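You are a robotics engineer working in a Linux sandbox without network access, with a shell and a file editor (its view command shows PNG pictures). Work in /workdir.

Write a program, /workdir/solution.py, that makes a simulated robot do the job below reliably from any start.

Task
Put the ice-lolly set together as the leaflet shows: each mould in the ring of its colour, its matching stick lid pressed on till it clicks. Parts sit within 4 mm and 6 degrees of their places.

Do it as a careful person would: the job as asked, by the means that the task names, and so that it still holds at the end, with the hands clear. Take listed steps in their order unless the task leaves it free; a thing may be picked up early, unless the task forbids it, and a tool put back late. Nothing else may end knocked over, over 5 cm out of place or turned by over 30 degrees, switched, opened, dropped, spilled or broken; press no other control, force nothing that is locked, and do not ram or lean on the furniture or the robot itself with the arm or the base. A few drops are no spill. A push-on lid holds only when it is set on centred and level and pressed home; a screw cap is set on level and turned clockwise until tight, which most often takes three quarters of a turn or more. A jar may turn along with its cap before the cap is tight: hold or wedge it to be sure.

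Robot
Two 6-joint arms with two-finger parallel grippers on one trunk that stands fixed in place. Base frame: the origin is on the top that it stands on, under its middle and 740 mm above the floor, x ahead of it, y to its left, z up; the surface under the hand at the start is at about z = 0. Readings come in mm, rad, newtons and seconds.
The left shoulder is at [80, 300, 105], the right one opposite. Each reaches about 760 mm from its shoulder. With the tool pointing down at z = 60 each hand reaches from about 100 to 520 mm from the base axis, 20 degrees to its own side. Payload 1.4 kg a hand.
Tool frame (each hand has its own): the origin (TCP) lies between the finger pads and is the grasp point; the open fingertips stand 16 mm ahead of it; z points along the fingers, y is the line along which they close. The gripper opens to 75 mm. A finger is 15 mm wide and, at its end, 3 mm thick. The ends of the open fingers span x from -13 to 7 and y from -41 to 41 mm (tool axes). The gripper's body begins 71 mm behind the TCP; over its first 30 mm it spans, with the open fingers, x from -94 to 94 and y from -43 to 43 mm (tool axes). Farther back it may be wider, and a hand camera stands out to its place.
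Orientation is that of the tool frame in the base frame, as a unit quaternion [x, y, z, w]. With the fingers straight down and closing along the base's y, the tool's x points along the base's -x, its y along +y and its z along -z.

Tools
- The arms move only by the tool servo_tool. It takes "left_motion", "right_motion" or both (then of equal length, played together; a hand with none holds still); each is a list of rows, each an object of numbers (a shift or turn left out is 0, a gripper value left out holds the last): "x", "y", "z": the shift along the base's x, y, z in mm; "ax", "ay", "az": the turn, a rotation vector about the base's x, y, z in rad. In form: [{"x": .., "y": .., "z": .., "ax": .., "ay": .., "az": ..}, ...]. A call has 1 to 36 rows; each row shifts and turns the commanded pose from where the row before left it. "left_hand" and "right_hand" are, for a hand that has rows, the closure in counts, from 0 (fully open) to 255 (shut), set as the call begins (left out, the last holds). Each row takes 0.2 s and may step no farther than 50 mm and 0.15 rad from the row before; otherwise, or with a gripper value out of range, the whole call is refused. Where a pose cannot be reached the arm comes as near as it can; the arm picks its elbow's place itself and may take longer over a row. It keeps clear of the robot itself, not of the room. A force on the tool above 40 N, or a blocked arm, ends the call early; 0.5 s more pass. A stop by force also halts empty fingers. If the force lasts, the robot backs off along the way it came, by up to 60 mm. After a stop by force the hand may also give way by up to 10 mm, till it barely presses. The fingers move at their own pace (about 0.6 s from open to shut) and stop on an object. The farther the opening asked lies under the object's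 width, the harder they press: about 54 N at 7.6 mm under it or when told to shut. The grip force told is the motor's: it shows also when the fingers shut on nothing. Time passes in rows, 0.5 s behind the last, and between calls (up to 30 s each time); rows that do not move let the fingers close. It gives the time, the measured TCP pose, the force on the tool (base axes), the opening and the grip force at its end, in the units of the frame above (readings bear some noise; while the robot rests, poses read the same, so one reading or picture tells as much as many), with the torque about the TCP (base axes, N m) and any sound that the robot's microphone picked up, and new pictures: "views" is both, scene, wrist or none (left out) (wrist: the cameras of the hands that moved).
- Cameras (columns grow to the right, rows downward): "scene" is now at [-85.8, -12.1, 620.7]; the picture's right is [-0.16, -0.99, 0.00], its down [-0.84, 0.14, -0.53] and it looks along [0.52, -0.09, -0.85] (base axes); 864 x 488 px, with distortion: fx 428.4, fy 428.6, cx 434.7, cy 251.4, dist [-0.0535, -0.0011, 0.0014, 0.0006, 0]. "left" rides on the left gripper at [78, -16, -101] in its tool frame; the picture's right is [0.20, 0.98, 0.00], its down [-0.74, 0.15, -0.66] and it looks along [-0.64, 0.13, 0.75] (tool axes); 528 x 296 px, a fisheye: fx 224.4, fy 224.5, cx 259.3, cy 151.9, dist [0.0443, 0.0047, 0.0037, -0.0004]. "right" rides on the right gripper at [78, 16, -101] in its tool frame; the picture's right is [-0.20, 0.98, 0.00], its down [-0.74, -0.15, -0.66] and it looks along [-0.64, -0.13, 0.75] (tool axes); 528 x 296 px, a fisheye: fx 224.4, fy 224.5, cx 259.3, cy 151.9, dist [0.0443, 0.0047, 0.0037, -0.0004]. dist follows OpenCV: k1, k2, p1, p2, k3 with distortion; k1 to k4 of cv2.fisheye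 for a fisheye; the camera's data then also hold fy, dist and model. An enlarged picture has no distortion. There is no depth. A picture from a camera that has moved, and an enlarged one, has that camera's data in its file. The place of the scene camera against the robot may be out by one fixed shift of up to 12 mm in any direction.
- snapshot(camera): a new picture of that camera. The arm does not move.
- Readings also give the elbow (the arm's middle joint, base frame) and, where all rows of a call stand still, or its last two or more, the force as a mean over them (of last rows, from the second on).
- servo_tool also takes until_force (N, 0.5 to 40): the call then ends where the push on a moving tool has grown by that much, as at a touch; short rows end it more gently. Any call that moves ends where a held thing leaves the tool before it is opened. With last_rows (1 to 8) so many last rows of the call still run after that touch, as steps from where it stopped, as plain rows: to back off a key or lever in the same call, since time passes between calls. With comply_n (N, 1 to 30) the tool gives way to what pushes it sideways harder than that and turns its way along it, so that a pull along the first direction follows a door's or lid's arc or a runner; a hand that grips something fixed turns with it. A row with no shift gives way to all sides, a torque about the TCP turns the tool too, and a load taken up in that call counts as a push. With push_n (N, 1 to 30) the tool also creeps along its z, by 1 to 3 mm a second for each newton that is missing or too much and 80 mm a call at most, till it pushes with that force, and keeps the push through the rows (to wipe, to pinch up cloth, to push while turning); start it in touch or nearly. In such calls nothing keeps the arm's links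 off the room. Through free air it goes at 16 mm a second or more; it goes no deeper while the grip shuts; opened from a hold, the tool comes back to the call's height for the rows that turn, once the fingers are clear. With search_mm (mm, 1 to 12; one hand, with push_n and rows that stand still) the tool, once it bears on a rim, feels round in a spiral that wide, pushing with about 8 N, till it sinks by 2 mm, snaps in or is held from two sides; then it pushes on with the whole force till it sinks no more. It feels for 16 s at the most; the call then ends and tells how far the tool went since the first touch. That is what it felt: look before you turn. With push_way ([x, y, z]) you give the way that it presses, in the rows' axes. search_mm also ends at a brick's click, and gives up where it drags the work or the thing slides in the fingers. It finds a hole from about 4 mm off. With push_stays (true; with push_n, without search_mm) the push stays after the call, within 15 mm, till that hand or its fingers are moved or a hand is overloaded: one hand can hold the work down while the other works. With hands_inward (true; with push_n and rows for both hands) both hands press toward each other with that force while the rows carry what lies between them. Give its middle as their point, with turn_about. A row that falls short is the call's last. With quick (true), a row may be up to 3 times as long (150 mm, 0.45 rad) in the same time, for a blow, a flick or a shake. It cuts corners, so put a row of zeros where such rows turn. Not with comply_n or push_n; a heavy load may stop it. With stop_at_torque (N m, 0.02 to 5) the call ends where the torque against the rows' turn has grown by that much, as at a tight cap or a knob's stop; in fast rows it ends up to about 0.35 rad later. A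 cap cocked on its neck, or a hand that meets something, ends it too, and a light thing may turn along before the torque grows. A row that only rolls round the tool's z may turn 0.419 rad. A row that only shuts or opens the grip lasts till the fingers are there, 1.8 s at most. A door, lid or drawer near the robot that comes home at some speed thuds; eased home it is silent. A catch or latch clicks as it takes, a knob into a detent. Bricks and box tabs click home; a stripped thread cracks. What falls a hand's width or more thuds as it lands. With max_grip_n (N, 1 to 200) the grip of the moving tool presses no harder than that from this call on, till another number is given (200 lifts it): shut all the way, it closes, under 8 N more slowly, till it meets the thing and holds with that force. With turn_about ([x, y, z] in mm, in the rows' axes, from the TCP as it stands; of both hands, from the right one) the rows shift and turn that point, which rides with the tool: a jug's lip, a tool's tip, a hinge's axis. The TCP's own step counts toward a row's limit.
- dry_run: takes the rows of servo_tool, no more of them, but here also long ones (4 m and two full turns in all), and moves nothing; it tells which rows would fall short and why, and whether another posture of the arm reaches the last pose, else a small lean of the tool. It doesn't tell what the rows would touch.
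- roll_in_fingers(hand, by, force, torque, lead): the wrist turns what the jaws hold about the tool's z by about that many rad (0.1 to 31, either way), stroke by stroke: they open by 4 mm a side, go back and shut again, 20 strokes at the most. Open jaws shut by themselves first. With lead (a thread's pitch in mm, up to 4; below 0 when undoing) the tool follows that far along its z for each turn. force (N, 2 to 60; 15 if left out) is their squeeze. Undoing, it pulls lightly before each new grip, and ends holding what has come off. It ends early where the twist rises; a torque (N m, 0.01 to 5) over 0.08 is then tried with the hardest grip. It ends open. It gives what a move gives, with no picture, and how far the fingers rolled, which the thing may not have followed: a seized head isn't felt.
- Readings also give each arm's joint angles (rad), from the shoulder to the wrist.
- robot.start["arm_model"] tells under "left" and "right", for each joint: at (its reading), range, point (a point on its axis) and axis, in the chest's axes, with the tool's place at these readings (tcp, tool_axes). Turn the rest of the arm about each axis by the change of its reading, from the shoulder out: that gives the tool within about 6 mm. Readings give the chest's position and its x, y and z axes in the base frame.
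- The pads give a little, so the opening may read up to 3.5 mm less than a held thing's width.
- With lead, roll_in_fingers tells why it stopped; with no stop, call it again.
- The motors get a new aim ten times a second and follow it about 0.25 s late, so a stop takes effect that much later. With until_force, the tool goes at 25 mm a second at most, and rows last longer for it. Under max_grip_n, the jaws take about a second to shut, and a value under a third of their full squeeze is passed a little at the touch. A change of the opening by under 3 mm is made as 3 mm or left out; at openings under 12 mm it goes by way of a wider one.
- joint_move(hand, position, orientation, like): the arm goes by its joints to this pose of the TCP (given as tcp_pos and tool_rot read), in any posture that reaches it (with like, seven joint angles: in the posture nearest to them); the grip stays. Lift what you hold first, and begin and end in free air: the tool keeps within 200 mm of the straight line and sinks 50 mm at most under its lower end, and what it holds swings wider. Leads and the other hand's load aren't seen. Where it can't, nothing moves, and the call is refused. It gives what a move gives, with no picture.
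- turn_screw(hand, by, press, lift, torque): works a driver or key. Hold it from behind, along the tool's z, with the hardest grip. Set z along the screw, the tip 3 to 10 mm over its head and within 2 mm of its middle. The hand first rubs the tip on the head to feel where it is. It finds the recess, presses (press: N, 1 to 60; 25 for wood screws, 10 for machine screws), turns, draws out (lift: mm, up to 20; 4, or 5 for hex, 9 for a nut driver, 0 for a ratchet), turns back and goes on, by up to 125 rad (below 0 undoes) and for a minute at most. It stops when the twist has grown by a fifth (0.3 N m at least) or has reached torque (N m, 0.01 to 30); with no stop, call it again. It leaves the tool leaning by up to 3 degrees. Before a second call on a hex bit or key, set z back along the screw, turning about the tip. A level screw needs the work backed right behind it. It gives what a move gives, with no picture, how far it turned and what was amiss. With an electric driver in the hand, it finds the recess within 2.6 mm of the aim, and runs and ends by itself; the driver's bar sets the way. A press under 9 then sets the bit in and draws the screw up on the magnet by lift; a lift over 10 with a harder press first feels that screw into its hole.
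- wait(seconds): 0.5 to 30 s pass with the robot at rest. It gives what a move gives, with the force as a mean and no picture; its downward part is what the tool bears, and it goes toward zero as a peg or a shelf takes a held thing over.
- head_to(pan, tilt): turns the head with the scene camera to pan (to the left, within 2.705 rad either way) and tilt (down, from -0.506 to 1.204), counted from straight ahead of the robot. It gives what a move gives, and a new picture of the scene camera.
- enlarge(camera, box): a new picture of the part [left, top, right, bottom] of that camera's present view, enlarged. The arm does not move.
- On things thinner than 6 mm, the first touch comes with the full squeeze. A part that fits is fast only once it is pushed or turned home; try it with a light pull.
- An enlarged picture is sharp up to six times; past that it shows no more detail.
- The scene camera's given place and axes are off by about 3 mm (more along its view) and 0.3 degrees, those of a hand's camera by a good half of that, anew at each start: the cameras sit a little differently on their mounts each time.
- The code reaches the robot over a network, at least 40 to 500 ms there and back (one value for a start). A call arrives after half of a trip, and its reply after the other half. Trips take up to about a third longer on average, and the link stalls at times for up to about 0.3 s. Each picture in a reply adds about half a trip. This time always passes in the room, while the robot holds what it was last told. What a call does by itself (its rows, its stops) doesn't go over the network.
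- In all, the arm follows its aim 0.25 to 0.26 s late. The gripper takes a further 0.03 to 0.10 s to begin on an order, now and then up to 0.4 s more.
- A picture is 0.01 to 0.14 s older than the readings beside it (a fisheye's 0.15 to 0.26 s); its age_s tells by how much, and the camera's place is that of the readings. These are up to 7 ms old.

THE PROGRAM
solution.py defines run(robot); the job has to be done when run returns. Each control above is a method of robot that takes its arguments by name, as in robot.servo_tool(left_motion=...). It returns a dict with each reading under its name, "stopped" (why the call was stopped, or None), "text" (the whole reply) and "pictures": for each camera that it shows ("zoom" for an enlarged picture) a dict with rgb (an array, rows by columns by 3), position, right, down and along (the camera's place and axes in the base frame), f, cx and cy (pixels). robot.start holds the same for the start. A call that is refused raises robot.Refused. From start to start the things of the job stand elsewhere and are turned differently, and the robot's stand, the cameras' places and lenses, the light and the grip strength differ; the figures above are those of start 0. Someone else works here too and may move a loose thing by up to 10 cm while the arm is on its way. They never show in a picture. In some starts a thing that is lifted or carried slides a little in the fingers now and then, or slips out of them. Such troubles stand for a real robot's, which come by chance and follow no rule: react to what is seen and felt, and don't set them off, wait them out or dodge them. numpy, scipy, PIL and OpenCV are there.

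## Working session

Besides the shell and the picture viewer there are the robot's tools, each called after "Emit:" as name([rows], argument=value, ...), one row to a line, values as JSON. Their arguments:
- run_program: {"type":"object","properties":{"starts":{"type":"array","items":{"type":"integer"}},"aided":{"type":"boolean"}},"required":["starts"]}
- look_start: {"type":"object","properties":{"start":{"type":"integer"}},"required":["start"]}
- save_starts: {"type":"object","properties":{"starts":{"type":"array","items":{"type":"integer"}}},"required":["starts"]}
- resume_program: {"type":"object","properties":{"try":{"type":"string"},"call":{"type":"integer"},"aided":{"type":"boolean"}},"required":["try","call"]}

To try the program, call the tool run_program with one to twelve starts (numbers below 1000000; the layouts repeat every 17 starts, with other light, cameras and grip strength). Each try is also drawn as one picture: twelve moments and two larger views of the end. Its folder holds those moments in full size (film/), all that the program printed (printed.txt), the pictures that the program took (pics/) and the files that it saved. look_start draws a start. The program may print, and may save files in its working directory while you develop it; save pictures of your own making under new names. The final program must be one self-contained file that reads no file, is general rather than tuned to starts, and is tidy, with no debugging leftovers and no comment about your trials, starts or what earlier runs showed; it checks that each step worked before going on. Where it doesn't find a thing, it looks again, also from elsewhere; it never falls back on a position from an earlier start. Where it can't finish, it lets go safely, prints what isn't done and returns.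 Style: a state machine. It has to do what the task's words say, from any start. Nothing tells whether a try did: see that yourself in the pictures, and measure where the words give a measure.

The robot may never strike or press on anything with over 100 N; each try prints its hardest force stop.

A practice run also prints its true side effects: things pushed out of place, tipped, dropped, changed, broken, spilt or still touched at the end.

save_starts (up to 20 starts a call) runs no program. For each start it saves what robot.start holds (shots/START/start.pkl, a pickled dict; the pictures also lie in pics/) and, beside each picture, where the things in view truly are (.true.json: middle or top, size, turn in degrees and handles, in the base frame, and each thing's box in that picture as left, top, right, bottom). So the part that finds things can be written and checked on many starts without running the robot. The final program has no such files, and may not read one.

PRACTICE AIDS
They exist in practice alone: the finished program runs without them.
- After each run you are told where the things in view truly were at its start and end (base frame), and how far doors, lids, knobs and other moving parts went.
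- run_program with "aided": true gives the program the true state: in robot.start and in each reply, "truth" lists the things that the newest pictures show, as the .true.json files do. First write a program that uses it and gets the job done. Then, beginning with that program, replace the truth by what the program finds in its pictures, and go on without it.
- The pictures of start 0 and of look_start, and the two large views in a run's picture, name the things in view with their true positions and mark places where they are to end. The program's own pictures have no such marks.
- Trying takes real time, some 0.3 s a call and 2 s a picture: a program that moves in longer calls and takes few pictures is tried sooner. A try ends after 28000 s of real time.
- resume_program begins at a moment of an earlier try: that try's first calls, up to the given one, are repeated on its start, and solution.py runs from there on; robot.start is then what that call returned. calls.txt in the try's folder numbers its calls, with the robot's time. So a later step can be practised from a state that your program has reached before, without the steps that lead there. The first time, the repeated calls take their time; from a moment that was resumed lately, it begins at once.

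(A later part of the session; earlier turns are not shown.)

```bash
cd /workdir && cat src/p3_vision.py
```

```text
# ---------------------------------------------------------------------------
# Pictures
# ---------------------------------------------------------------------------

# Lowest and highest hue and least saturation, after white balance.
HUES = {"red": (-14, 11, 0.45), "orange": (14, 34, 0.58), "yellow": (37, 64, 0.48),
        "green": (85, 142, 0.36), "blue": (207, 234, 0.42), "purple": (250, 300, 0.36),
        "teal": (150, 206, 0.13)}

# Shading makes a coloured edge look this many pixels too far in.
EDGE_SHADE = 0.25


def white_of(rgb):
    """The colour of the table top, which is the brightest large thing in view."""
    image = cv2.blur(rgb, (5, 5)).reshape(-1, 3).astype(float)
    grey = image.mean(1)
    low, high = np.percentile(grey, [85, 98])
    return np.median(image[(grey >= low) & (grey <= high)], axis=0)


def camera_pose(picture):
    T = np.eye(4)
    u, _, vt = np.linalg.svd(np.stack([picture["right"], picture["down"], picture["along"]], 1))
    T[:3, :3], T[:3, 3] = u @ vt, picture["position"]
    return T


class View:
    """A white-balanced picture with its camera's lens and pose."""

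    def __init__(self, picture, white, T):
        self.T = T
        self.image = picture["rgb"].astype(np.float32) / np.float32(white)
        self.size = np.array(self.image.shape[1::-1])
        self.focal = np.array([picture["f"], picture.get("fy", picture["f"])], float)
        self.centre = np.array([picture["cx"], picture["cy"]], float) - 0.5
        self.model = picture.get("model")
        self.dist = np.asarray(picture.get("dist", ()), float)
        self.hsv = cv2.cvtColor(cv2.GaussianBlur(self.image, (0, 0), 0.9), cv2.COLOR_RGB2HSV)
        self.masks, self.edges = {}, {}

    def project(self, points):
        x, y, z = np.moveaxis(apply(inv(self.T), points), -1, 0)
        k = self.dist
        if self.model == "fisheye":
            r = np.hypot(x, y) + 1e-9
            t = np.minimum(np.arctan2(r, z), 1.7)
            scale = t * (1 + k[0] * t ** 2 + k[1] * t ** 4 + k[2] * t ** 6 + k[3] * t ** 8) / r
            x, y = x * scale, y * scale
        else:
            x, y = x / np.maximum(z, 1.0), y / np.maximum(z, 1.0)
            if self.model:
                r = np.minimum(x * x + y * y, 3.0)
                scale = 1 + k[0] * r + k[1] * r ** 2 + k[4] * r ** 3
                x, y = (x * scale + 2 * k[2] * x * y + k[3] * (r + 2 * x * x),
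                        y * scale + k[2] * (r + 2 * y * y) + 2 * k[3] * x * y)
        return np.stack([x, y], -1) * self.focal + self.centre

    def rays(self, pixels):
        xy = (np.asarray(pixels, float).reshape(-1, 2) - self.centre) / self.focal
        k = self.dist
        if self.model == "fisheye":
            seen = t = norm(xy) + 1e-9
            for _ in range(8):
                t = seen / (1 + k[0] * t ** 2 + k[1] * t ** 4 + k[2] * t ** 6 + k[3] * t ** 8)
            local = np.c_[xy * (np.sin(t) / seen)[:, None], np.cos(t)]
        else:
            if self.model:
                xy = cv2.undistortPoints(xy[:, None], np.eye(3), k)[:, 0]
            local = np.c_[xy, np.ones(len(xy))]
        return unit(local) @ self.T[:3, :3].T

    def on_level(self, pixels, z):
        """Where the pixels' rays meet the level plane at height z."""
        d = self.rays(pixels)
        return self.T[:3, 3] + d * ((z - self.T[2, 3]) / np.minimum(d[:, 2], -0.02))[:, None]

    def shows(self, pixels, border=3):
        inside = np.all((pixels >= border) & (pixels <= self.size - 1 - border), axis=-1)
        if self.model == "fisheye":
            inside &= norm(pixels - self.centre) < 250
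        return inside

    def sample(self, image, pixels):
        pixels = np.asarray(pixels, np.float32)
        return cv2.remap(image, pixels[..., 0], pixels[..., 1], cv2.INTER_LINEAR, borderMode=cv2.BORDER_REPLICATE)

    def mask(self, colour):
        if colour not in self.masks:
            low, high, saturation = HUES[colour]
            h, s, v = np.moveaxis(self.hsv, -1, 0)
            found = ((h - low) % 360 <= high - low) & (s > saturation) & (s * v > 0.03)
            found = cv2.medianBlur(found.astype(np.uint8), 3)
            self.masks[colour] = cv2.morphologyEx(found, cv2.MORPH_CLOSE, np.ones((3, 3), np.uint8))
        return self.masks[colour]

    def silhouette(self, members):
        """A mask of the members' silhouette, cut to its bounds, and the pixel of its first corner."""
        hulls = [np.clip(self.project(corners), -3e3, 6e3) for _, shape, T in members for corners in shape.corners(T, 24)]
        low, high = (np.clip(f(np.vstack(hulls), 0) + d, 0, self.size).astype(int) for f, d in ((np.min, -1), (np.max, 2)))
        image = np.zeros(np.maximum(high - low, 1)[::-1], np.uint8)
        for hull in hulls if np.all(high > low) else ():
            cv2.fillConvexPoly(image, cv2.convexHull(np.round((hull - low) * 8).astype(np.int32)), 1, shift=3)
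        return image, low

    def covered(self, members, grow=0):
        """A mask of the whole picture that marks the members and some pixels round them."""
        image = np.zeros(self.image.shape[:2], np.uint8)
        if members:
            patch, low = self.silhouette(members)
            rows, columns = np.nonzero(patch)
            image[rows + low[1], columns + low[0]] = 1
        return cv2.dilate(image, np.ones((2 * grow + 1,) * 2, np.uint8))

    def outline(self, colour):
        """Rays along the outer edges of a colour."""
        if colour not in self.edges:
            self.edges[colour] = self.edge(colour)
        return self.grazing(*self.edges[colour])

    def edge(self, colour):
        """Points along the outer edges of a colour, placed to a fraction of a pixel, and their normals.

        A glossy part pales toward its rim, so the edge is the sharpest step at or a little outside the mask.
        """
        points, normals, reach = [np.zeros((0, 2))], [np.zeros((0, 2))], [np.zeros(0)]
        for contour in cv2.findContours(self.mask(colour), cv2.RETR_EXTERNAL, cv2.CHAIN_APPROX_NONE)[0]:
            if len(contour) >= 14:
                c = contour[:, 0].astype(float)
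                along = sum(np.roll(c, -k, 0) - np.roll(c, k, 0) for k in range(1, 5 + len(c) // 150))
                points.append(c)
                normals.append(unit(np.c_[-along[:, 1], along[:, 0]]))
                reach.append(np.full(len(c), 4 + (colour != "teal") * min(0.04 * np.sqrt(cv2.contourArea(contour)), 12)))
        points, normals, reach = np.vstack(points), np.vstack(normals), np.concatenate(reach)
        keep = np.flatnonzero(self.shows(points))[::8 if colour == "teal" else 2]
        points, normals, reach = points[keep], normals[keep], reach[keep]
        if len(keep) == 0:
            return points, normals
        steps = np.arange(-3.5, reach.max() + 0.01, 0.25)
        strip = self.sample(self.image, points[:, None] + np.minimum(steps, reach[:, None])[..., None] * normals[:, None])
        chroma = strip - 0.7 * strip.mean(-1, keepdims=True)
        level = np.einsum("nkc,nc->nk", chroma, unit(chroma[:, 2:7].mean(1) - chroma[:, -7:-2].mean(1)))
        fall = level[:, :-4] - level[:, 4:]
        near_peak = np.abs(steps[2:-2] - steps[2:-2][fall.argmax(1)][:, None]) <= 1.5
        weight = near_peak * np.maximum(fall - 0.5 * fall.max(1, keepdims=True), 0) + 1e-9
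        return points + (weight @ steps[2:-2] / weight.sum(1) + EDGE_SHADE)[:, None] * normals, normals

    def grazing(self, points, normals):
        if len(points) == 0:
            return Outline(*np.zeros((3, 0, 3)), np.zeros(0))
        rays = self.rays(points)
        outward = self.rays(points + normals) - rays
        return Outline(np.tile(self.T[:3, 3], (len(rays), 1)), rays, unit(outward), norm(outward))


class Outline:
    """Rays that graze a thing: origin, direction, outward normal and the angle of one pixel."""

    def __init__(self, origin, ray, outward, pixel):
        self.origin, self.ray, self.outward, self.pixel = origin, ray, outward, pixel

    def __len__(self):
        return len(self.ray)

    def __getitem__(self, index):
        return Outline(self.origin[index], self.ray[index], self.outward[index], self.pixel[index])


# ---------------------------------------------------------------------------
# Fitting shapes to outlines
# ---------------------------------------------------------------------------

def body_gaps(body, T, outlines):
    """ray_gap for a rigid group of (colour, shape, pose) members, with each ray's noise and agreement."""
    out = []
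    for colour, outline in outlines.items():
        members = [shape.ray_gap(T @ local, outline) for c, shape, local in body if c == colour and len(outline)]
        if members:
            gap, normal, point = (np.array(x) for x in zip(*members))
            pick = gap.argmin(0), np.arange(len(outline))
            gap, normal, point = gap[pick], normal[pick], point[pick]
            noise = np.hypot(0.35 * outline.pixel * norm(point - outline.origin), 0.08)
            out.append((gap, normal, point, noise, np.sum(normal * outline.outward, 1)))
    if not out:
        return np.zeros(0), np.zeros((0, 3)), np.zeros((0, 3)), np.zeros(0), np.zeros(0)
    return [np.concatenate(x) for x in zip(*out)]


class Fit:
    """A fitted pose, with the rays that agree with it and its uncertainty (shift, turn)."""

    def __init__(self, T, gap, noise, good, information):
        self.T, self.gap, self.noise, self.good, self.information = T, gap, noise, good, information
        self.count = int(good.sum())
        self.share = self.count / max(len(good), 1)

    def doubt(self):
        return np.sqrt(np.diag(np.linalg.inv(self.information)))


def fit_body(body, T, outlines, slack, scales=(12, 8, 5, 3, 2, 1.2, 0.7, 0.4, 0.3, 0.3)):
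    """Moves a body until its silhouette meets the outlines.

    slack is how far it may be expected to move: three shifts of its origin and three turns.
    """
    prior, stiffness = T, np.diag(1 / np.square(slack))
    for scale in scales:
        gap, normal, point, noise, agreement = body_gaps(body, T, outlines)
        width = np.maximum(scale, 2.5 * noise)
        weight = (agreement > (0.3 if scale > 4 else 0.8)) / (1 + (gap / width) ** 2) ** 2
        weight = weight / np.maximum(2.5 * noise, 0.3 * scale) ** 2
        J = np.c_[normal, np.cross(point - T[:3, 3], normal)]
        information = J.T @ (weight[:, None] * J) + stiffness
        strayed = np.r_[T[:3, 3] - prior[:3, 3], cv2.Rodrigues(T[:3, :3] @ prior[:3, :3].T)[0][:, 0]]
        step = np.linalg.solve(information, J.T @ (weight * gap) - stiffness @ strayed)
        step *= min(1.0, 0.35 / (norm(step[3:]) + 1e-9))
        T = shifted(turned(T, step[3:], T[:3, 3]), step[:3])
    gap, _, _, noise, agreement = body_gaps(body, T, outlines)
    return Fit(T, gap, noise, (np.abs(gap) < np.maximum(3 * noise, 0.5)) & (agreement > 0.8), information)


def outlines_near(members, view, reach, rivals=(), count=150):
    """The outlines that pass within reach (mm) of members of their colour and do not belong to rival members."""
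    outlines = {}
    for colour in {colour for colour, _, _ in members if colour in HUES}:
        outline = view.outline(colour)
        if len(outline):
            gap = np.min([shape.ray_gap(T, outline)[0] for c, shape, T in members if c == colour], 0)
            near = gap < reach
            for c, shape, T in rivals:
                if c == colour:
                    near &= np.abs(shape.ray_gap(T, outline)[0]) > np.minimum(np.abs(gap), 2.5)
            outlines[colour] = outline[np.flatnonzero(near)[::max(1, near.sum() // count)]]
    return outlines


def members_of(things, *without):
    return [member for thing in things if thing not in without for member in thing.placed()]


def fit_thing(thing, view, slack, reach=15.0, among=()):
    scales = [scale for scale in (20, 12, 8, 5, 3, 2, 1.2, 0.7, 0.4, 0.3, 0.3) if scale < reach]
    outlines = outlines_near(thing.placed(), view, reach, members_of(among, thing))
    return fit_body(thing.members, thing.T, outlines, slack, scales)


def stitch(tiles):
    """Joins enlarged pictures of one camera pose into one large pinhole picture."""
    f = float(np.median([tile["f"] for tile in tiles]))
    corners = np.array([(np.array(corner) - (t["cx"], t["cy"])) * f / t["f"]
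                        for t in tiles for corner in ((0, 0), t["rgb"].shape[1::-1])])
    centre = -corners.min(0)
    size = tuple(int(n) for n in corners.max(0) + centre)
    rgb = np.zeros(size[::-1] + (3,), np.uint8)
    for tile in tiles:
        scale = f / tile["f"]
        offset = centre - 0.5 - scale * (np.array([tile["cx"], tile["cy"]]) - 0.5)
        M = np.array([[scale, 0, offset[0]], [0, scale, offset[1]]])
        cv2.warpAffine(tile["rgb"], M, size, rgb, cv2.INTER_LINEAR, cv2.BORDER_TRANSPARENT)
    return dict(tiles[0], rgb=rgb, f=f, cx=centre[0], cy=centre[1])
```

```bash
cd /workdir && cat src/p4_finding.py
```

```text
# ---------------------------------------------------------------------------
# Finding the furniture, the stand and the plate in a picture of the whole table
# ---------------------------------------------------------------------------

ON_TABLE = (8, 8, 0.01, 1e-5, 1e-5, 0.1)


def dots(start, end, spacing=12.0):
    return np.linspace(start, end, 2 + int(norm(np.subtract(end, start)) / spacing))


def border(box, grow, spacing=20.0):
    """Points round the upper face of a box, that far outside its edge."""
    (a, b, _), (c, d, z) = box.low - grow, box.high + (grow, grow, 0)
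    corners = [(a, b, z), (c, b, z), (c, d, z), (a, d, z)]
    return np.vstack([dots(corners[k - 1], corners[k], spacing) for k in range(4)])


def search_level(view, feature, wanted, unwanted, centre, spans, steps):
    """The level pose at which a feature image is highest on some points and lowest on others."""
    probes = np.vstack([wanted, unwanted])
    weights = np.r_[np.full(len(wanted), 1 / len(wanted)), np.full(len(unwanted), -1 / len(unwanted))]
    feature = cv2.GaussianBlur(feature.astype(np.float32), (0, 0), 1.5)
    steps = np.array(steps, float)
    for _ in range(4):
        xs, ys, yaws = (c + np.arange(-s, s + 1e-6, d) for c, s, d in zip(centre, spans, steps))
        grid = np.array(list(product(xs, ys, [0.0])))
        scores = np.array([view.sample(feature, view.project(grid[:, None] + apply(spin(2, yaw), probes))) @ weights
                           for yaw in yaws])
        k, n = np.unravel_index(scores.argmax(), scores.shape)
        centre, spans, steps = (grid[n, 0], grid[n, 1], yaws[k]), 1.5 * steps * (np.array(spans) > 0), steps / 2
    return flat_pose(centre[0], centre[1], 0, centre[2]), float(scores.max())


def find_table(view):
    """The table's corner between the two walls."""
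    bare = (view.hsv[..., 1] < 0.08) & (view.hsv[..., 2] > 0.3)
    inside, outside = ([*dots((-g, g, 0), (-g, 1100, 0), 40), *dots((-g, g, 0), (-500, g, 0), 25)] for g in (9, -9))
    return Thing("table", search_level(view, bare, inside, outside, (780, -700, 0), (160, 260, 0), (10, 10, 1))[0])


def find_leaflet(view):
    """The leaflet, by the lines between its panels."""
    grey = view.image.mean(-1)
    lines = cv2.morphologyEx(cv2.GaussianBlur(grey, (0, 0), 1), cv2.MORPH_BLACKHAT, np.ones((9, 9)))
    lines = cv2.dilate(np.clip(lines / (grey + 0.1), 0, 0.1) * 10, np.ones((3, 3)))
    tilt = MODELS["leaflet"][0][2]

    def grid(shift):
        upright = [dots((0, y + shift, 10), (0, y + shift, 200), 24) for y in np.linspace(-203, 203, 5)]
        level = [dots((0, -200, z + shift), (0, 200, z + shift), 24) for z in (8, 136)]
        return apply(tilt, np.vstack(upright + level))

    T, score = search_level(view, lines, grid(0), grid(9), (590, -30, 0), (110, 260, rad(12)), (5, 5, rad(2)))
    return Thing("leaflet", T) if score > 0.15 else None


def find_basket(view):
    """The washing basket, by the cloth that shows over its near wall."""
    count, labels, stats, _ = cv2.connectedComponentsWithStats(view.mask("teal") * (view.hsv[..., 1] > 0.5))
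    cloth = 1 + np.argmax(stats[1:, cv2.CC_STAT_AREA]) if count > 1 else 0
    if not cloth or stats[cloth, cv2.CC_STAT_AREA] < (view.focal[0] / 20) ** 2:
        return None
    points = view.on_level(np.argwhere(labels == cloth)[::20, ::-1], 90)
    return Thing("basket", flat_pose(np.median(points[:, 0]) + 25, np.percentile(points[:, 1], 1) + 70, 0, 0))


def find_rack(view, kind, side):
    thing = Thing(kind, HERE)
    board, roof = thing.members[0][1], thing.members[1][1]
    centre = (360, side * 290, 0)
    eye = view.T[:3, 3] - centre
    inside = np.vstack([border(board, -8), border(roof, -8)])
    outside = np.vstack([border(board, 14) - (0, 0, 8), border(roof, 14)])
    beside = np.all([np.isinf(box.ray_hit(HERE, eye, unit(outside - eye))) for _, box, _ in thing.members], 0)
    thing.T, score = search_level(view, view.mask("teal") * (view.hsv[..., 1] < 0.5), inside, outside[beside],
                                  centre, (140, 260, rad(36)), (14, 14, rad(6)))
    thing.T = fit_thing(thing, view, ON_TABLE, 10).T
    return thing if score > 0.3 else None


def levelling(view, racks):
    """The small move of the camera that puts the racks on the table top; rounded edges make them look 1 mm lower."""
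    if not racks:
        return HERE
    feet = np.array([fit_thing(rack, view, (10, 10, 15, 0.003, 0.003, 0.05), 10).T[:3, 3] for rack in racks])
    middle = feet.mean(0)
    across = feet[:, 1] - middle[1]
    slope = across @ feet[:, 2] / (across @ across + 200.0 ** 2)
    return shifted(turned(HERE, -slope * EX, middle), -(middle[2] + 1) * EZ)


def centring(view):
    """The small move of the camera that puts the arms' dark foot plates where they stand."""
    def rim(grow):
        points = np.vstack([apply(T, border(foot, grow, 8.0)) for _, foot, T in MODELS["robot"][1:]])
        return points[np.abs(points[:, 1]) < 255]

    dark = np.clip(0.8 - view.hsv[..., 2], 0, 0.4)
    return inv(search_level(view, dark, rim(-1.5), rim(1.5), (0, 0, 0), (22, 22, rad(0.8)), (2, 2, rad(0.4)))[0])


def steel_outline(view, T):
    """The stand's edge against the table, looked for near where the pose puts it."""
    hull = cv2.convexHull(np.float32(view.project(MODELS["stand"][0][1].corners(T)[0])))[:, 0].astype(float)
    sides = [(dots(a, b, 6)[2:-2], unit(b - a)) for a, b in zip(hull, np.roll(hull, -1, 0))]
    points = np.vstack([p for p, _ in sides])
    normals = np.vstack([np.tile((d[1], -d[0]), (len(p), 1)) for p, d in sides])
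    steps = np.arange(-12, 16, 0.5)
    pixels = points[:, None] + steps[:, None] * normals[:, None]
    grey, saturation = view.sample(view.image, pixels).mean(-1), view.sample(view.hsv, pixels)[..., 1]
    beyond = np.min([np.roll(grey, -k, 1) for k in range(3, 13)], 0)
    rise = (beyond - np.roll(grey, 3, 1))[:, 3:-13]
    rows, at = np.arange(len(points)), rise.argmax(1) + 3
    window = at[:, None] + np.arange(-3, 6)
    near = grey[rows[:, None], window]
    share = np.clip((near - near[:, :1]) / (near[:, -1:] - near[:, :1] + 1e-6), 0, 1)
    points = points + (steps[window[:, -1]] - 0.5 * (share.sum(1) - 0.5))[:, None] * normals
    good = (rise.max(1) > 0.1) & (saturation[rows, at + 8] < 0.1) & (saturation[rows, at - 3] < 0.3) & view.shows(points)
    return view.grazing(points[good], normals[good])


def pin_contrast(view, T, x, radius):
    """How sharply the sides and the top of a pin of that radius show at that end of the stand."""
    top = apply(T, (x, 0, PIN_TOP))
    toward = unit((top - view.T[:3, 3]) * (1, 1, 0))
    turns = np.r_[np.full(6, -np.pi / 2), np.linspace(-1.2, 1.2, 6), np.full(6, np.pi / 2)]
    outward = np.cos(turns)[:, None] * toward + np.sin(turns)[:, None] * np.cross(EZ, toward)
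    drop = np.r_[np.linspace(13, 3, 6), np.full(6, 2.0), np.linspace(3, 13, 6)]
    best = 0.0
    for shift in product(np.arange(-1.5, 1.6, 0.5), repeat=2):
        rims = top + (*shift, 0) - drop[:, None] * EZ + np.multiply.outer((radius - 0.8, radius + 0.8), outward)
        inner, outer = view.sample(view.image, view.project(rims)).mean(-1)
        best = max(best, float(np.mean(np.sqrt(np.abs(np.log((inner + 0.02) / (outer + 0.02)))))))
    return best


def fit_stand(view, T):
    for scales in ((6, 4, 2, 1), (1, 0.7, 0.5)):
        fit = fit_body(MODELS["stand"][:1], T, {"steel": steel_outline(view, T)}, ON_TABLE, scales)
        T = fit.T
    return fit


def thick_pin_lead(view, T):
    """Positive if the thick pin is at the +x end of the pose."""
    return sum(np.sign(x) * (pin_contrast(view, T, x, PIN_RADII[1]) - pin_contrast(view, T, x, PIN_RADII[0]))
               for x in (-PIN_X, PIN_X))


def find_stand(view):
    _, saturation, value = np.moveaxis(view.hsv, -1, 0)
    dark = np.clip(0.95 - value, 0, 0.45) * (saturation < 0.25) * (1 - view.mask("teal")) * (value > 0.15)
    base = MODELS["stand"][0][1]
    T, _ = search_level(view, dark, np.vstack([border(base, -9), border(base, -40)]), border(base, 12),
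                        (330, -50, 0), (150, 280, rad(90)), (14, 14, rad(7.5)))
    fit = fit_stand(view, T)
    if fit.count < 50:
        return None
    return Thing("stand", fit.T if thick_pin_lead(view, fit.T) > 0 else fit.T @ spin(2, np.pi))


def blobs(mask, least):
    """The pixels (column, row) of each connected patch of a mask, the largest first."""
    _, labels, stats, _ = cv2.connectedComponentsWithStats(mask)
    return [np.argwhere(labels[top:top + height, left:left + width] == k)[:, ::-1] + (left, top)
            for k, (left, top, width, height, area) in sorted(enumerate(stats), key=lambda item: -item[1][4])
            if k and area >= least]


def find_plate(view):
    """The plate, by the pair of coloured patches that best explains its other rings."""
    turns = np.linspace(0, 2 * np.pi, 12, endpoint=False)
    band = 23 * np.c_[np.cos(turns), np.sin(turns), 0 * turns]
    middles = {colour: [(p.min(0) + p.max(0)) / 2 for p in blobs(view.mask(colour), (view.focal[0] / 70) ** 2)[:4]]
               for colour in COLOURS}
    best, most = None, 0.0
    for (first, second), z in product(combinations(COLOURS, 2), (12, PLATE_TOP)):
        step = np.subtract(RINGS[second], RINGS[first])
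        for pixels in product(middles[first], middles[second]):
            a, b = view.on_level(pixels, z)
            if abs(norm(b - a) / norm(step) - 1) < 0.12:
                T = pose((a + b) / 2, EZ * (np.arctan2(*(b - a)[1::-1]) - np.arctan2(*step[::-1])))
                T = T @ pose((*-np.add(RINGS[first], RINGS[second]) / 2, 0))
                seen = sum(view.sample(view.mask(colour), view.project(apply(T, band + (*xy, 0)))[None]).mean()
                           for colour, xy in RINGS.items())
                if seen > most:
                    best, most = T, seen
    if most < 2.0:
        return None
    plate = Thing("plate", best)
    plate.T = fit_thing(plate, view, (15, 15, 25, 0.15, 0.15, 0.15)).T
    return plate


# ---------------------------------------------------------------------------
# Finding moulds and lids
# ---------------------------------------------------------------------------

AT_REST = (12, 12, 0.7, 0.012, 0.012, 0.3)
LEANING = (8, 8, 3, 0.25, 0.25, 0.25)
NEARBY = (4, 4, 3, 0.04, 0.04, 0.12)


def surfaces(things):
    """The level faces that something can lie on."""
    return [(shape, T) for thing in things if thing.kind in ("table", "mould rack", "lid rack", "stand", "plate")
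            for _, shape, T in thing.placed() if isinstance(shape, Box) and min(shape.half[:2]) > 50]


def resting_pose(kind, tilt, yaw):
    """A part's pose on a level face at z = 0, with its middle over the origin."""
    part = Thing(kind, spin(2, yaw) @ spin(1, rad(tilt)))
    return shifted(part.T, -np.r_[part.middle()[:2], part.shape.lowest(part.T)[2]])


RESTING = {kind: [resting_pose(kind, tilt, yaw) for tilt in tilts
                  for yaw in (np.arange(20) * np.pi / 10 if tilt % 180 else [0.0])]
           for kind, tilts in (("mould", (0, 73, 86.3, 180)), ("lid", (71, 112.4, 127)))}
SKINS = {kind: shape.skin(4.0) for kind, shape in SHAPES.items()}


def alike(A, B, distance, angle):
    """Whether two poses of a round part are nearly the same."""
    return norm(A[:3, 3] - B[:3, 3]) < distance and angle_between(A[:3, 2], B[:3, 2]) < angle


class Sight:
    """A view with what is known to stand in it, to tell where a part should show and does not."""

    STRIDE = 4

    def __init__(self, view, things):
        self.view, self.things = view, things
        grid = np.stack(np.meshgrid(*(np.arange(0, n, self.STRIDE) for n in view.size)), -1)
        rays = view.rays(grid)
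        boxes = [(shape, T) for thing in things if thing.kind not in ("table", "robot")
                 for _, shape, T in thing.placed() if isinstance(shape, Box) and apply(T, shape.high)[2] > 20]
        depth = np.min([np.full(len(rays), 1e4)] + [box.ray_hit(T, view.T[:3, 3], rays) for box, T in boxes], 0)
        self.depth = cv2.erode(np.float32(depth.reshape(grid.shape[:2])), np.ones((2, 2)))
        self.furniture = Obstacles([member for thing in things if not thing.shape for member in thing.placed()])
        coloured = np.any([view.mask(colour) for colour in COLOURS], 0)
        hiding = coloured | (view.hsv[..., 2] < 0.3) & (view.mask("teal") == 0)
        self.bare = 1 - cv2.dilate(hiding.astype(np.uint8), np.ones((5, 5)))

    def missing(self, points, pixels):
        """Which points ought to be in plain sight where there is only background."""
        view = self.view
        free = view.sample(self.depth, pixels / self.STRIDE) + 3 > norm(points - view.T[:3, 3])
        return free & view.shows(pixels) & (view.sample(self.bare, pixels) > 0)

    def unexplained(self, colour, slack=3.0):
        """The pixels of a colour that lie farther than slack (mm) from all known things."""
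        view = self.view
        known = [member for thing in self.things for member in thing.placed() if member[0] == colour]
        mask = view.mask(colour) * (1 - view.covered(known, 1 + int(slack * view.focal[0] / view.T[2, 3] / 1.4)))
        paper = view.covered([member for thing in self.things if thing.kind == "leaflet" for member in thing.placed()])
        _, labels = cv2.connectedComponents(mask)
        off_paper = np.bincount(labels[(mask > 0) & (paper == 0)], minlength=labels.max() + 1) > 0
        return cv2.morphologyEx(off_paper[labels].astype(np.uint8), cv2.MORPH_OPEN, np.ones((2, 2)))

    def agreement(self, part, mask):
        """How many pixels of the part show in the mask, and how many should but do not."""
        view = self.view
        patch, low = view.silhouette(part.placed())
        pixels = np.argwhere(patch)[::3, ::-1] + low
        if len(pixels) == 0:
            return 0.0, 0.0
        points = view.T[:3, 3] + (norm(part.middle() - view.T[:3, 3]) + 5) * view.rays(pixels)
        return 3.0 * mask[pixels[:, 1], pixels[:, 0]].sum(), 3.0 * self.missing(points[None], pixels[None]).sum()

    def confirms(self, thing):
        """Whether nothing in the view speaks against a thing being where it is believed to be."""
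        if thing.shape:
            shown, missing = self.agreement(thing, self.view.mask(thing.colour))
            return missing <= 0.2 * shown + 0.1 * self.view.silhouette(thing.placed())[0].sum()
        if thing.kind == "plate":
            fit = fit_thing(thing, self.view, NEARBY, 8, self.things)
        elif thing.kind == "stand" and not any(other.seated for other in self.things):
            fit = fit_stand(self.view, thing.T)
        else:
            return True
        distance, angle = apart(fit.T, thing.T)
        return fit.count > 20 and fit.share > 0.35 and distance < 4 and angle < 0.04

    def unrest(self, part):
        """How far a part is sunk into the furniture or, if it lies on its side, how far its rim floats."""
        skin = SKINS[part.kind]
        gaps = self.furniture.clearance(apply(part.T, skin)[:, None], 0.0, 10.0)
        floating = gaps[np.hypot(skin[:, 0], skin[:, 1]) > 20].min() if abs(part.T[2, 2]) < 0.9 else 0.0
        return max(-gaps.min(), 0.6 * floating)

    def guesses(self, kind, patch, mask, count):
        """Distinct resting poses that put the most of a part on a patch and the least on background."""
        view, shape = self.view, SHAPES[kind]
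        eye, ray = view.T[:3, 3], view.rays(patch.mean(0))[0]
        across = axial_pose(eye, ray)[:3, :2]
        cells = np.stack(np.meshgrid(*[np.arange(-52, 53) * 2.0] * 2), -1) @ across.T
        ranked = []
        for face, T in surfaces(self.things):
            level = apply(T, face.high * EZ)[2] + 22
            centre = view.on_level(patch.mean(0), level)[0]
            if level > eye[2] - 20 or face.distance(apply(inv(T), centre - 22 * EZ)) > 50:
                continue
            pixels = view.project(centre + cells)
            feature = np.float32(view.sample(mask, pixels) - 0.8 * self.missing(centre + cells, pixels))
            for rest in RESTING[kind]:
                rest = shifted(rest, centre - 22 * EZ)
                stamp = np.zeros((61, 61), np.float32)
                for corners in shape.corners(rest, 12):
                    flat = (corners - eye) @ across / ((corners - eye) @ ray)[:, None] * norm(centre - eye)
                    cv2.fillConvexPoly(stamp, cv2.convexHull(np.int32(flat * 4 + 240)), 1.0, shift=3)
                _, score, _, (column, row) = cv2.minMaxLoc(cv2.matchTemplate(feature, stamp, cv2.TM_CCORR))
                place = view.on_level(pixels[row + 30, column + 30], level)[0]
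                if np.all(np.abs(apply(inv(T), place) - face.middle)[:2] < face.half[:2] + 10):
                    ranked.append((score / norm(centre - eye) ** 2 * (1 if rest[2, 2] < 0.99 else 1.1), shifted(rest, place - centre)))
        chosen = []
        for _, T in sorted(ranked, key=lambda item: -item[0]):
            if len(chosen) < count and not any(alike(T, C, 9, 0.6) for C in chosen) and self.unrest(Thing(kind, T)) < 3.2:
                chosen.append(T)
        if kind == "lid":
            seats = [t.T @ pose((x, y, LID_RACK_TOP)) for t in self.things if t.kind == "lid rack" for x, y, _ in LID_HOLES]
            seats += [t.T for t in self.things if t.kind == "mould"]
            chosen += [T for T in seats if norm(np.cross(T[:3, 3] - eye, ray)) < 30]
        return chosen

    def locate(self, kind, colour, mask):
        """The best explanation of some of the mask by a part, at rest or leaning on something, and its merit (mm2)."""
        results = [(0.0, None, 0.0)]
        for patch in blobs(mask, 30)[:3]:
            for T in self.guesses(kind, patch, mask, 6):
                for slack, weight in ((AT_REST, 1.0), (LEANING, 0.85)):
                    part = Thing(kind, T, colour)
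                    fit = fit_thing(part, self.view, slack, 12, self.things)
                    T = part.T = fit.T
                    shown, missing = self.agreement(part, mask)
                    merit = weight * (shown - 2 * missing) * (0.3 + 0.7 * fit.share) / max(1, self.unrest(part) - 1.5)
                    results.append((merit, part, shown))
                    if fit.share > 0.85 or merit < 0.2 * max(result[0] for result in results):
                        break
        merit, part, shown = max(results, key=lambda result: result[0])
        if part:
            rival = max(m for m, other, _ in results if other is None or not alike(other.T, part.T, 14, 0.35))
            pixel = (norm(part.middle() - self.view.T[:3, 3]) / self.view.focal[0]) ** 2
            part.sure = shown * pixel > 700 and merit > max(1.1 * rival, 0.55 * shown)
            merit *= pixel
        return part, merit

    def find_parts(self, colour, kinds):
        """Those of a colour's missing parts that the view shows."""
        mask, found, kinds = self.unexplained(colour), [], list(kinds)
        while kinds:
            part, merit = max((self.locate(kind, colour, mask) for kind in kinds), key=lambda result: result[1])
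            if merit < 25:
                break
            found.append(part)
            kinds.remove(part.kind)
            mask = mask * (1 - self.view.covered(part.placed(), 3))
        return found
```

```bash
cd /workdir && cat src/p5_arm.py dev.py
```

```text
# ---------------------------------------------------------------------------
# An arm. Its joint readings are off by some degrees, so it is calibrated from
# its own camera's pictures. Joint vectors are readings; poses are true ones.
# ---------------------------------------------------------------------------

class Trouble(Exception):
    """A step did not go as planned."""


OPEN = 75.0

# Slices of a finger: place along the tool's z, reach along its -x, thickness.
FINGER = ((14.5, 9, 3), (7, 13, 4.4), (0, 17, 5.5), (-10, 25, 8), (-20, 33, 11), (-31, 43, 16), (-45, 58, 23),
          (-64, 94, 29))

# Spheres round the links: frame, centre, radius.
LINKS = ([(1, (0, 0, z), 52) for z in (140, 200, 264)] + [(2, (-60, 0, z), 50) for z in (60, 125, 190, 245)]
         + [(3, (0, 0, 60), 45)])
UPPER_LINK = Box((-31, -40, -31), (31, 40, UPPER_ARM))
PEDESTAL = Round([(80, 38), (0, 38)])

# How stiffly the motors hold the joints (N mm a rad).
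STIFFNESS = np.array([300.0, 300.0, 300.0, 15.0, 15.0, 15.0]) * 1000
JOINT_AXES = (2, 1, 1, 1, 0, 2)

# Expected errors of the six joints, of the base (shift, turn) and of the camera's mount (shift, turn).
ERROR_SPREAD = np.r_[np.repeat([0.015, 0.045], 3), 9.0, 9.0, 4.0, np.repeat([0.003, 1.0, 0.003], 3)]


def gripper_spheres(hand):
    """Spheres round the shut gripper: x, y, z, radius and the side to which each moves as it opens."""
    y = 18 if hand == "right" else -18
    return np.array([(x, side * thick / 2, z, thick / 2, side) for z, back, thick in FINGER
                     for x in np.linspace(thick / 2 - back, 7 - thick / 2, 4) for side in (-1, 1)]
                    + [(x, y, -89, 17, 0) for x in (-80, -55, -30, -5) for y in (-33, 0, 33)]
                    + [(-44, 0, z, 36, 0) for z in (-115, -145, -175)]
                    + [(x, y * x / 86, -122, 15, 0) for x in (5, 30, 55)] + [(86, y, -113, 24, 0)])


class Arm:
    def __init__(self, robot, hand):
        self.robot, self.hand = robot, hand
        self.read(robot.start)
        self.target, self.lead, self.aim = self.q, np.zeros(6), forward(hand, self.q)
        self.lens = robot.start["pictures"][hand]
        self.white = white_of(self.lens["rgb"])
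        self.mount = inv(self.aim) @ camera_pose(self.lens)
        self.gripper = gripper_spheres(hand)
        self.opening, self.clicks = OPEN, 0
        self.error, self.marks = np.zeros(18), []

    def read(self, reply):
        self.q = joints_from_reading(self.hand, reply[f"{self.hand}_joint angles"])
        self.gap = reply[f"{self.hand}_finger_gap"]
        self.force = np.array(reply[f"{self.hand}_ft_force"])

    def base(self):
        return shifted(turned(HERE, self.error[9:12], ARM_BASE[self.hand]), self.error[6:9])

    def tool(self, q=None):
        return self.base() @ forward(self.hand, (self.q if q is None else q) + self.error[:6])

    def mount_fix(self):
        return shifted(turned(HERE, self.error[15:], self.mount[:3, 3]), self.error[12:15])

    def camera(self, q=None):
        return self.tool(q) @ self.mount_fix() @ self.mount

    def solve(self, T):
        """Joint readings for tool poses, and how far (rad) they stay inside their ranges."""
        q, room = inverse(self.hand, inv(self.base()) @ T)
        q = q - self.error[:6]
        return q, np.minimum(room, np.minimum(q - JOINT_LOW, JOINT_HIGH - q).min(-1))

    def gripper_points(self, opening):
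        return self.gripper[:, :3] + np.multiply.outer(opening, self.gripper[:, 4] / 2)[..., None] * EY

    def frames(self, q):
        """The frames of the links. The error of the base belongs to the hand's readings, not to the shoulder."""
        frames = link_frames(self.hand, q + self.error[:6])
        return frames[:2] + [self.base() @ frame for frame in frames[2:]]

    def spheres(self, q, opening):
        """Centres and radii of the spheres round the links and the gripper, and the frames of the links."""
        frames = self.frames(q)
        links = np.stack([frames[k][..., :3, :] @ (*centre, 1) for k, centre, _ in LINKS], -2)
        centres = np.concatenate([links, apply(frames[-1], self.gripper_points(opening))], -2)
        return centres, np.r_[[radius for _, _, radius in LINKS], self.gripper[:, 3]], frames

    def members(self):
        """The arm as an obstacle to the other one."""
        centres, radii, _ = self.spheres(self.q, OPEN)
        blocks = [*zip(centres[:len(LINKS)], radii), *((apply(self.tool(), (0, 0, z)), 100) for z in (-130, -60))]
        blocks.append((ARM_BASE[self.hand] + 70 * EZ, 70))
        return [(None, Round([(r, r), (-r, r)]), pose(centre)) for centre, r in blocks]

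    # Moving

    def run(self, path, **options):
        """Plays a list of joint vectors, one a row, and tells why it stopped early, if it did."""
        for first in range(0, len(path), 36):
            rows = []
            for T in forward(self.hand, np.array(path[first:first + 36]) + self.lead):
                step = np.r_[T[:3, 3] - self.aim[:3, 3], rotvec(T @ inv(self.aim))]
                rows.append(dict(zip(("x", "y", "z", "ax", "ay", "az"), step.tolist())))
                self.aim = T
            reply = self.robot.servo_tool(**{f"{self.hand}_motion": rows}, **options)
            self.read(reply)
            self.clicks += any(line.startswith("heard") and ("snap" in line or "click" in line)
                               for line in reply["text"].splitlines())
            stop = reply["stopped"] or "out of reach" in reply["text"] and "out of reach"
            if stop:
                self.target, self.lead, self.aim = self.q, np.zeros(6), forward(self.hand, self.q)
                return stop
        self.target = path[-1]
        return None

    def move(self, path, **options):
        stop = self.run(path, **options)
        if stop:
            raise Trouble(f"the {self.hand} arm was stopped: {stop}")

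    def sweep(self, corners):
        """Moves along straight lines between joint vectors, slowing down at each."""
        path, start, self.lead = [], self.target + self.lead, np.zeros(6)
        for end in corners:
            fine = forward(self.hand, np.linspace(start, end, 31))
            effort = np.maximum(norm(np.diff(fine[:, :3, 3], axis=0)) / 44, norm(rotvec(fine[1:] @ inv(fine[:-1]))) / 0.135)
            effort = np.r_[0, np.cumsum(np.maximum(effort, np.abs(end - start).max() / 30 / 0.15) + 1e-9)]
            t = np.linspace(0, 1, 2 + int(1.55 * effort[-1]))[1:]
            shares = np.interp(t - np.sin(2 * np.pi * t) / (4 * np.pi), effort / effort[-1], np.linspace(0, 1, 31))
            path += list(start + shares[:, None] * (end - start))
            start = end
        self.move(path + [path[-1]] * 2)

    def straight(self, poses, step):
        """Joint vectors along straight lines through tool poses, step mm apart."""
        path, start = [], self.tool(self.target)
        for end in poses:
            distance, angle = apart(start, end)
            count = 1 + int(max(distance / step, angle / 0.05))
            q, room = self.solve(blend(start, end, np.arange(1, count + 1) / count))
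            if room.min() < -0.01:
                raise Trouble(f"the {self.hand} arm cannot reach that far")
            path, start = path + list(q), end
        return path

    def glide(self, *poses, step=12.0):
        path = self.straight(poses, step)
        self.move(path + [path[-1]])

    def settle(self):
        """Leads the command past the target until the soft joints have arrived."""
        for _ in range(3):
            distance, angle = apart(self.tool(), self.tool(self.target))
            if distance < 1.3 and angle < 0.012:
                break
            self.lead = np.clip(self.lead + 0.8 * (self.target - self.q), -0.06, 0.06)
            self.move([self.target] * 2)

    def strain(self, q, point, force):
        """How far the joints' commands must lie beyond the joints for the tool to push with that force."""
        torques = [np.sum(np.cross(point - frame[..., :3, 3], force) * frame[..., :3, axis], -1)
                   for frame, axis in zip(self.frames(q), JOINT_AXES)]
        return np.stack(torques, -1) / STIFFNESS

    def ramp(self, lead):
        """Changes the lead of the command evenly while the tool stays where it is."""
        start, self.lead = self.lead, lead
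        count = 2 + int(np.abs(lead - start).sum() / 0.06)
        self.move(list(self.target + np.linspace(start - lead, 0, count)[1:]) + [self.target] * 2)

    def set_fingers(self, opening, force=200):
        self.opening = min(opening, OPEN)
        counts = int(round(255 * (1 - self.opening / OPEN)))
        self.move([self.target] * (7 if force < 200 else 4), max_grip_n=force, **{f"{self.hand}_hand": counts})

    # Looking

    def view_of(self, picture):
        return View(picture, self.white, self.tool() @ self.mount_fix() @ inv(forward(self.hand, self.q)) @ camera_pose(picture))

    def look(self):
        return self.view_of(self.robot.snapshot(camera=self.hand)["pictures"][self.hand])

    def look_closely(self, points):
        """An enlarged view of the part of the picture that holds the points."""
        lens = View(self.lens, self.white, self.camera())
        pixels = lens.project(points)
        half = np.clip(np.ptp(pixels, axis=0).max() / 2 + 8, 44, 130)
        middle = np.clip((pixels.min(0) + pixels.max(0)) / 2, half, lens.size - half)
        box = [int(n) for n in np.r_[middle - half, middle + half]]
        return self.view_of(self.robot.enlarge(camera=self.hand, box=box)["pictures"]["zoom"])

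    def learn(self, view, things, doubt):
        """Calibrates on the coloured things in a view, and tells how far (mm) they were from where expected."""
        members = [member for thing in things if thing.sure for member in thing.placed() if member[0] in COLOURS]
        eye, expected = pose(view.T[:3, 3]), view.T
        scales = [scale for scale in (45, 35, 25, 18, 12, 8, 5, 3, 2, 1.5, 1, 1) if scale < 1.2 * doubt]
        fit = fit_body([(colour, shape, inv(eye) @ T) for colour, shape, T in members], eye,
                       outlines_near(members, view, 1.5 * doubt), doubt * np.repeat([0.4, 0.002], 3), scales)
        view.T = eye @ inv(fit.T) @ expected
        to_tool, misses = inv(self.tool() @ self.mount_fix()) @ expected @ inv(view.T), []
        for colour, shape, T in members:
            outlines = outlines_near([(colour, shape, T)], view, 5, [m for m in members if m[2] is not T])
            fit = fit_body([(colour, shape, HERE)], T, outlines, (4, 4, 4, 1e-3, 1e-3, 1e-3), (3, 2, 1, 0.7, 0.5))
            if fit.count >= 20 and fit.share > 0.5 and norm(fit.doubt()[:3]) < 3:
                middle = shape.height.mean() * EZ
                self.marks.append((self.q, apply(to_tool @ fit.T, middle), apply(T, middle)))
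                ray = unit(apply(expected @ inv(view.T) @ fit.T, middle) - expected[:3, 3])
                misses.append(norm(np.cross(ray, apply(T, middle) - expected[:3, 3])))
        if misses:
            self.calibrate()
        view.T = self.camera()
        return float(np.median(misses)) if len(misses) >= 3 else np.inf

    def calibrate(self):
        q, seen, known = (np.array(column) for column in zip(*self.marks))
        sight = seen - self.mount[:3, 3]
        ray, depth_noise = unit(sight), 1.0 + 0.025 * norm(sight)

        def misfit(error):
            self.error = error
            miss = apply(inv(self.tool(q) @ self.mount_fix()), known[:, None])[:, 0] - seen
            along = np.sum(miss * ray, 1)
            miss = np.c_[(miss - along[:, None] * ray) / 1.5, along / depth_noise]
            return np.r_[(miss / (1 + norm(miss)[:, None] ** 2 / 2) ** 0.25).ravel(), error / ERROR_SPREAD]

        self.error = least_squares(misfit, self.error, x_scale=ERROR_SPREAD, max_nfev=25).x
"""Development wrapper: logs calls, states and fits to files in the run's folder."""
import sys, pickle, time, traceback, json, glob, os, copyreg
sys.path.insert(0,'/workdir')
import core
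from core import *
from dv import overlay, undump
np.set_printoptions(precision=1,suppress=True,linewidth=200)
cv2.setNumThreads(1)
LOG=open('log.txt','w'); TRACK=open('track.txt','w')
def log(*a): print(*a,file=LOG,flush=True)
class Proxy:
    def __init__(s,robot,n=0): s.r=robot; s.start=robot.start; s.Refused=robot.Refused; s.n=n; s.truth={}; s.note(robot.start); s.t=0
    def note(s,rep):
        t=rep.get('truth') or []
        for o in (t['things'] if isinstance(t,dict) else t): s.truth[o['name']]=o
    def __getattr__(s,name):
        f=getattr(s.r,name)
        def call(**k):
            s.n+=1; rep=f(**k); s.note(rep)
            if name=='enlarge' and k['camera'] in HANDS:
                a=JOB.arms[HANDS.index(k['camera'])]; d=rep['pictures']['zoom']['position']-(forward(a.hand,a.q)@a.mount)[:3,3]
                if norm(d)>0.6: log('   #drift',d)
            if name=='servo_tool':
                s.t=rep['time']
                extra=[l for l in rep['text'].split('\n') if l and not l.startswith(('left_','right_','time','chest','head','truth')) and 'allow a turn' not in l]
                h='left' if 'left_motion' in k else 'right'; a=JOB.arms[HANDS.index(h)]
                q=joints_from_reading(h,rep[h+'_joint angles']); T=forward(h,q); qc=inverse(h,a.aim)[0]
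                opts={x:v for x,v in k.items() if not x.endswith('motion')}
                who=sys._getframe(3).f_code.co_name; G=forward(h,qc-a.lead)
                print(json.dumps([h,who,JOB.hold is not None,a.q.tolist(),qc.tolist(),q.tolist(),rep[h+'_ft_force'],rep[h+'_torque']]),file=TRACK,flush=True)
                log(f"   #{s.n} t{rep['time']} {h[0]} {who} {len(k[h+'_motion'])} {opts or ''} off",T[:3,3]-G[:3,3],f"{np.degrees(apart(T,G)[1]):.1f}d F",rep[h+'_ft_force'],'gap',rep[h+'_finger_gap'],*(['T',rep[h+'_torque'],[(o['centre'],o['tilt']) for n,o in s.truth.items() if n.startswith(JOB.part.colour)]] if who=='ramp' else []),*(['**',rep['stopped'],extra] if extra or rep['stopped'] else []))
            return rep
        return call
JOB=None; FITS=[0]
def tname(t): return {'plate':'white rack plate','stand':'steel lolly stand'}.get(t.kind) or f"{t.colour} {'lolly mould' if t.kind=='mould' else 'stick lid'}"
def brief(t): return f"{t.name} {t.middle()} t{np.degrees(np.arccos(np.clip(t.T[2,2],-1,1))):.0f}{'' if t.sure else ' unsure'}"
_fit=core.fit_thing
def fit_thing_logged(thing,view,slack,reach=15.0,among=()):
    f=_fit(thing,view,slack,reach,among)
    who=sys._getframe(1).f_code.co_name
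    if who=='measured': who=sys._getframe(2).f_code.co_name
    if who=='locate' and isinstance(sys._getframe(2).f_locals.get('self'),Job): who=sys._getframe(3).f_code.co_name
    if who not in('locate','find_rack','levelling','find_plate','<listcomp>','confirms'):
        FITS[0]+=1; n=FITS[0]
        turn=angle_between(f.T[:3,2],thing.T[:3,2]) if thing.shape else apart(f.T,thing.T)[1]
        o=JOB.robot.truth.get(tname(thing)); tr=''
        if o: tr=f"| vs truth {(thing.middle(f.T)+(11*EZ if thing.kind=='plate' else 0))-o['centre']} t{o['tilt']}"
        log(f"  fit{n} {who} {thing.name} at",f.T[:3,3],f"t{np.degrees(np.arccos(min(1,f.T[2,2]))):.1f} moved",f.T[:3,3]-thing.T[:3,3],f"{np.degrees(turn):.1f}d n={f.count} share={f.share:.2f}",tr)
        cv2.imwrite(f'fit{n:03d}.jpg',overlay(view,[(s,T) for c,s,T in thing.placed(f.T) if c in HUES]),[1,80])
    return f
core.fit_thing=fit_thing_logged
_conf=Sight.confirms
def confirms(self,thing):
    r=_conf(self,thing)
    if not r:
        FITS[0]+=1; log(f'  fit{FITS[0]} NOT CONFIRMED',brief(thing),self.agreement(thing,self.view.mask(thing.colour)) if thing.shape else '')
        cv2.imwrite(f'fit{FITS[0]:03d}.jpg',overlay(self.view,[(s,T) for c,s,T in thing.placed()]),[1,80])
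    return r
Sight.confirms=confirms
_fp=Sight.find_parts
def find_parts(self,colour,kinds):
    r=_fp(self,colour,kinds)
    if JOB.robot.n>15:
        for p in r: log('  found',brief(p))
    return r
Sight.find_parts=find_parts
_learn=Arm.learn
def learn(self,view,things,doubt):
    n=len(self.marks); m=_learn(self,view,things,doubt); FITS[0]+=1
    e=self.error
    log(f"  fit{FITS[0]} learn {self.hand} doubt {doubt:.0f} miss {m:.1f} marks +{len(self.marks)-n} q",self.q,'err',np.degrees(e[:6]),e[6:9])
    cv2.imwrite(f'fit{FITS[0]:03d}.jpg',overlay(view,[(s,T) for t in things for c,s,T in t.placed() if c in COLOURS and apply(inv(view.T),T[:3,3])[2]>60],2),[1,70])
    return m
Arm.learn=learn
def slim(cls,drop):
    def make(o): return (object.__new__,(cls,),{k:v for k,v in vars(o).items() if k not in drop})
    return make
class Pk(pickle.Pickler):
    dispatch_table={**copyreg.dispatch_table,View:slim(View,('image','hsv','masks','edges')),Planner:slim(Planner,('grips',))}
    def persistent_id(s,o): return 'robot' if isinstance(o,Proxy) else None
def dump(job,f): Pk(open(f,'wb')).dump(job)
def wrap_state(name):
    f=getattr(Job,name)
    def g(self):
        t=time.process_time(); log(f"> {name} {self.part.name if self.part and name not in ('choose','check','survey') else ''} call {self.robot.n}")
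        if name in SAVE_AT: dump(self,f'state_{self.robot.n}_{name}.pkl')
        try: r=f(self)
        except Exception as e: log('!!',name,repr(e)); dump(self,f'trouble_{self.robot.n}.pkl'); raise
        if name=='choose' and r and r.__name__=='reach':
            take,put=self.take,self.put; G=inv(take.part_T)@take.tool
            log(f"  PLAN {brief(self.part)} {take.arm.hand} w{take.width} lean {np.degrees(np.arctan2(np.hypot(G[0,2],G[1,2]),-G[2,2]))*np.sign(-G[2,0]):.0f} at",G[:3,3],'to','SEAT' if self.to_seat else put.part_T[:3,3],f"t{np.degrees(np.arccos(min(1,put.part_T[2,2]))):.0f} ways",*[np.round(w).astype(int).tolist() for w in (take.empty,take.loaded,put.loaded,put.empty)],f'cpu {time.process_time()-t:.1f}')
            COUNT['carries']+=1
        if name=='verify': log('  VERIFIED' if self.part.seated else '  rests',brief(self.part))
        if STOP and STOP(self,name): return None
        return r
    g.__name__=name; setattr(Job,name,g)
SAVE_AT=('choose','seat_lid','press','recover','seat_plate'); STOP=None; COUNT={'carries':0}
STATES=[n for n in 'begin check survey calibrate inspect search choose reach grasp carry lay_down seat_plate seat_mould seat_lid press release verify recover unload finish give_up rake drag'.split() if hasattr(Job,n)]
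for n in STATES: wrap_state(n)
def run(robot,resume=None,state=None):
    global JOB
    t=time.time()
    if resume:
        _,n,name=os.path.basename(resume)[:-4].split('_',2); P=Proxy(robot,int(n)); JOB=undump('/workdir/runs/'+resume,P)
        JOB.planner.grips=Planner(JOB.arms,JOB.things).grips
        for thing in JOB.things: thing.shape=SHAPES.get(thing.kind); thing.members=Thing(thing.kind,thing.T,thing.colour).members
    else: P=Proxy(robot); JOB=Job(P); name='begin'
    import builtins
    core.print=lambda *a: log('PRINT',*a)
    try: JOB.run(getattr(JOB,state or name))
    except Exception: log(traceback.format_exc()); print(traceback.format_exc()[-500:])
    print(f'calls {P.n} undone {len(JOB.undone())} carries {COUNT["carries"]} troubles {JOB.troubles} real {time.time()-t:.0f}s cpu {time.process_time():.0f}s')
```

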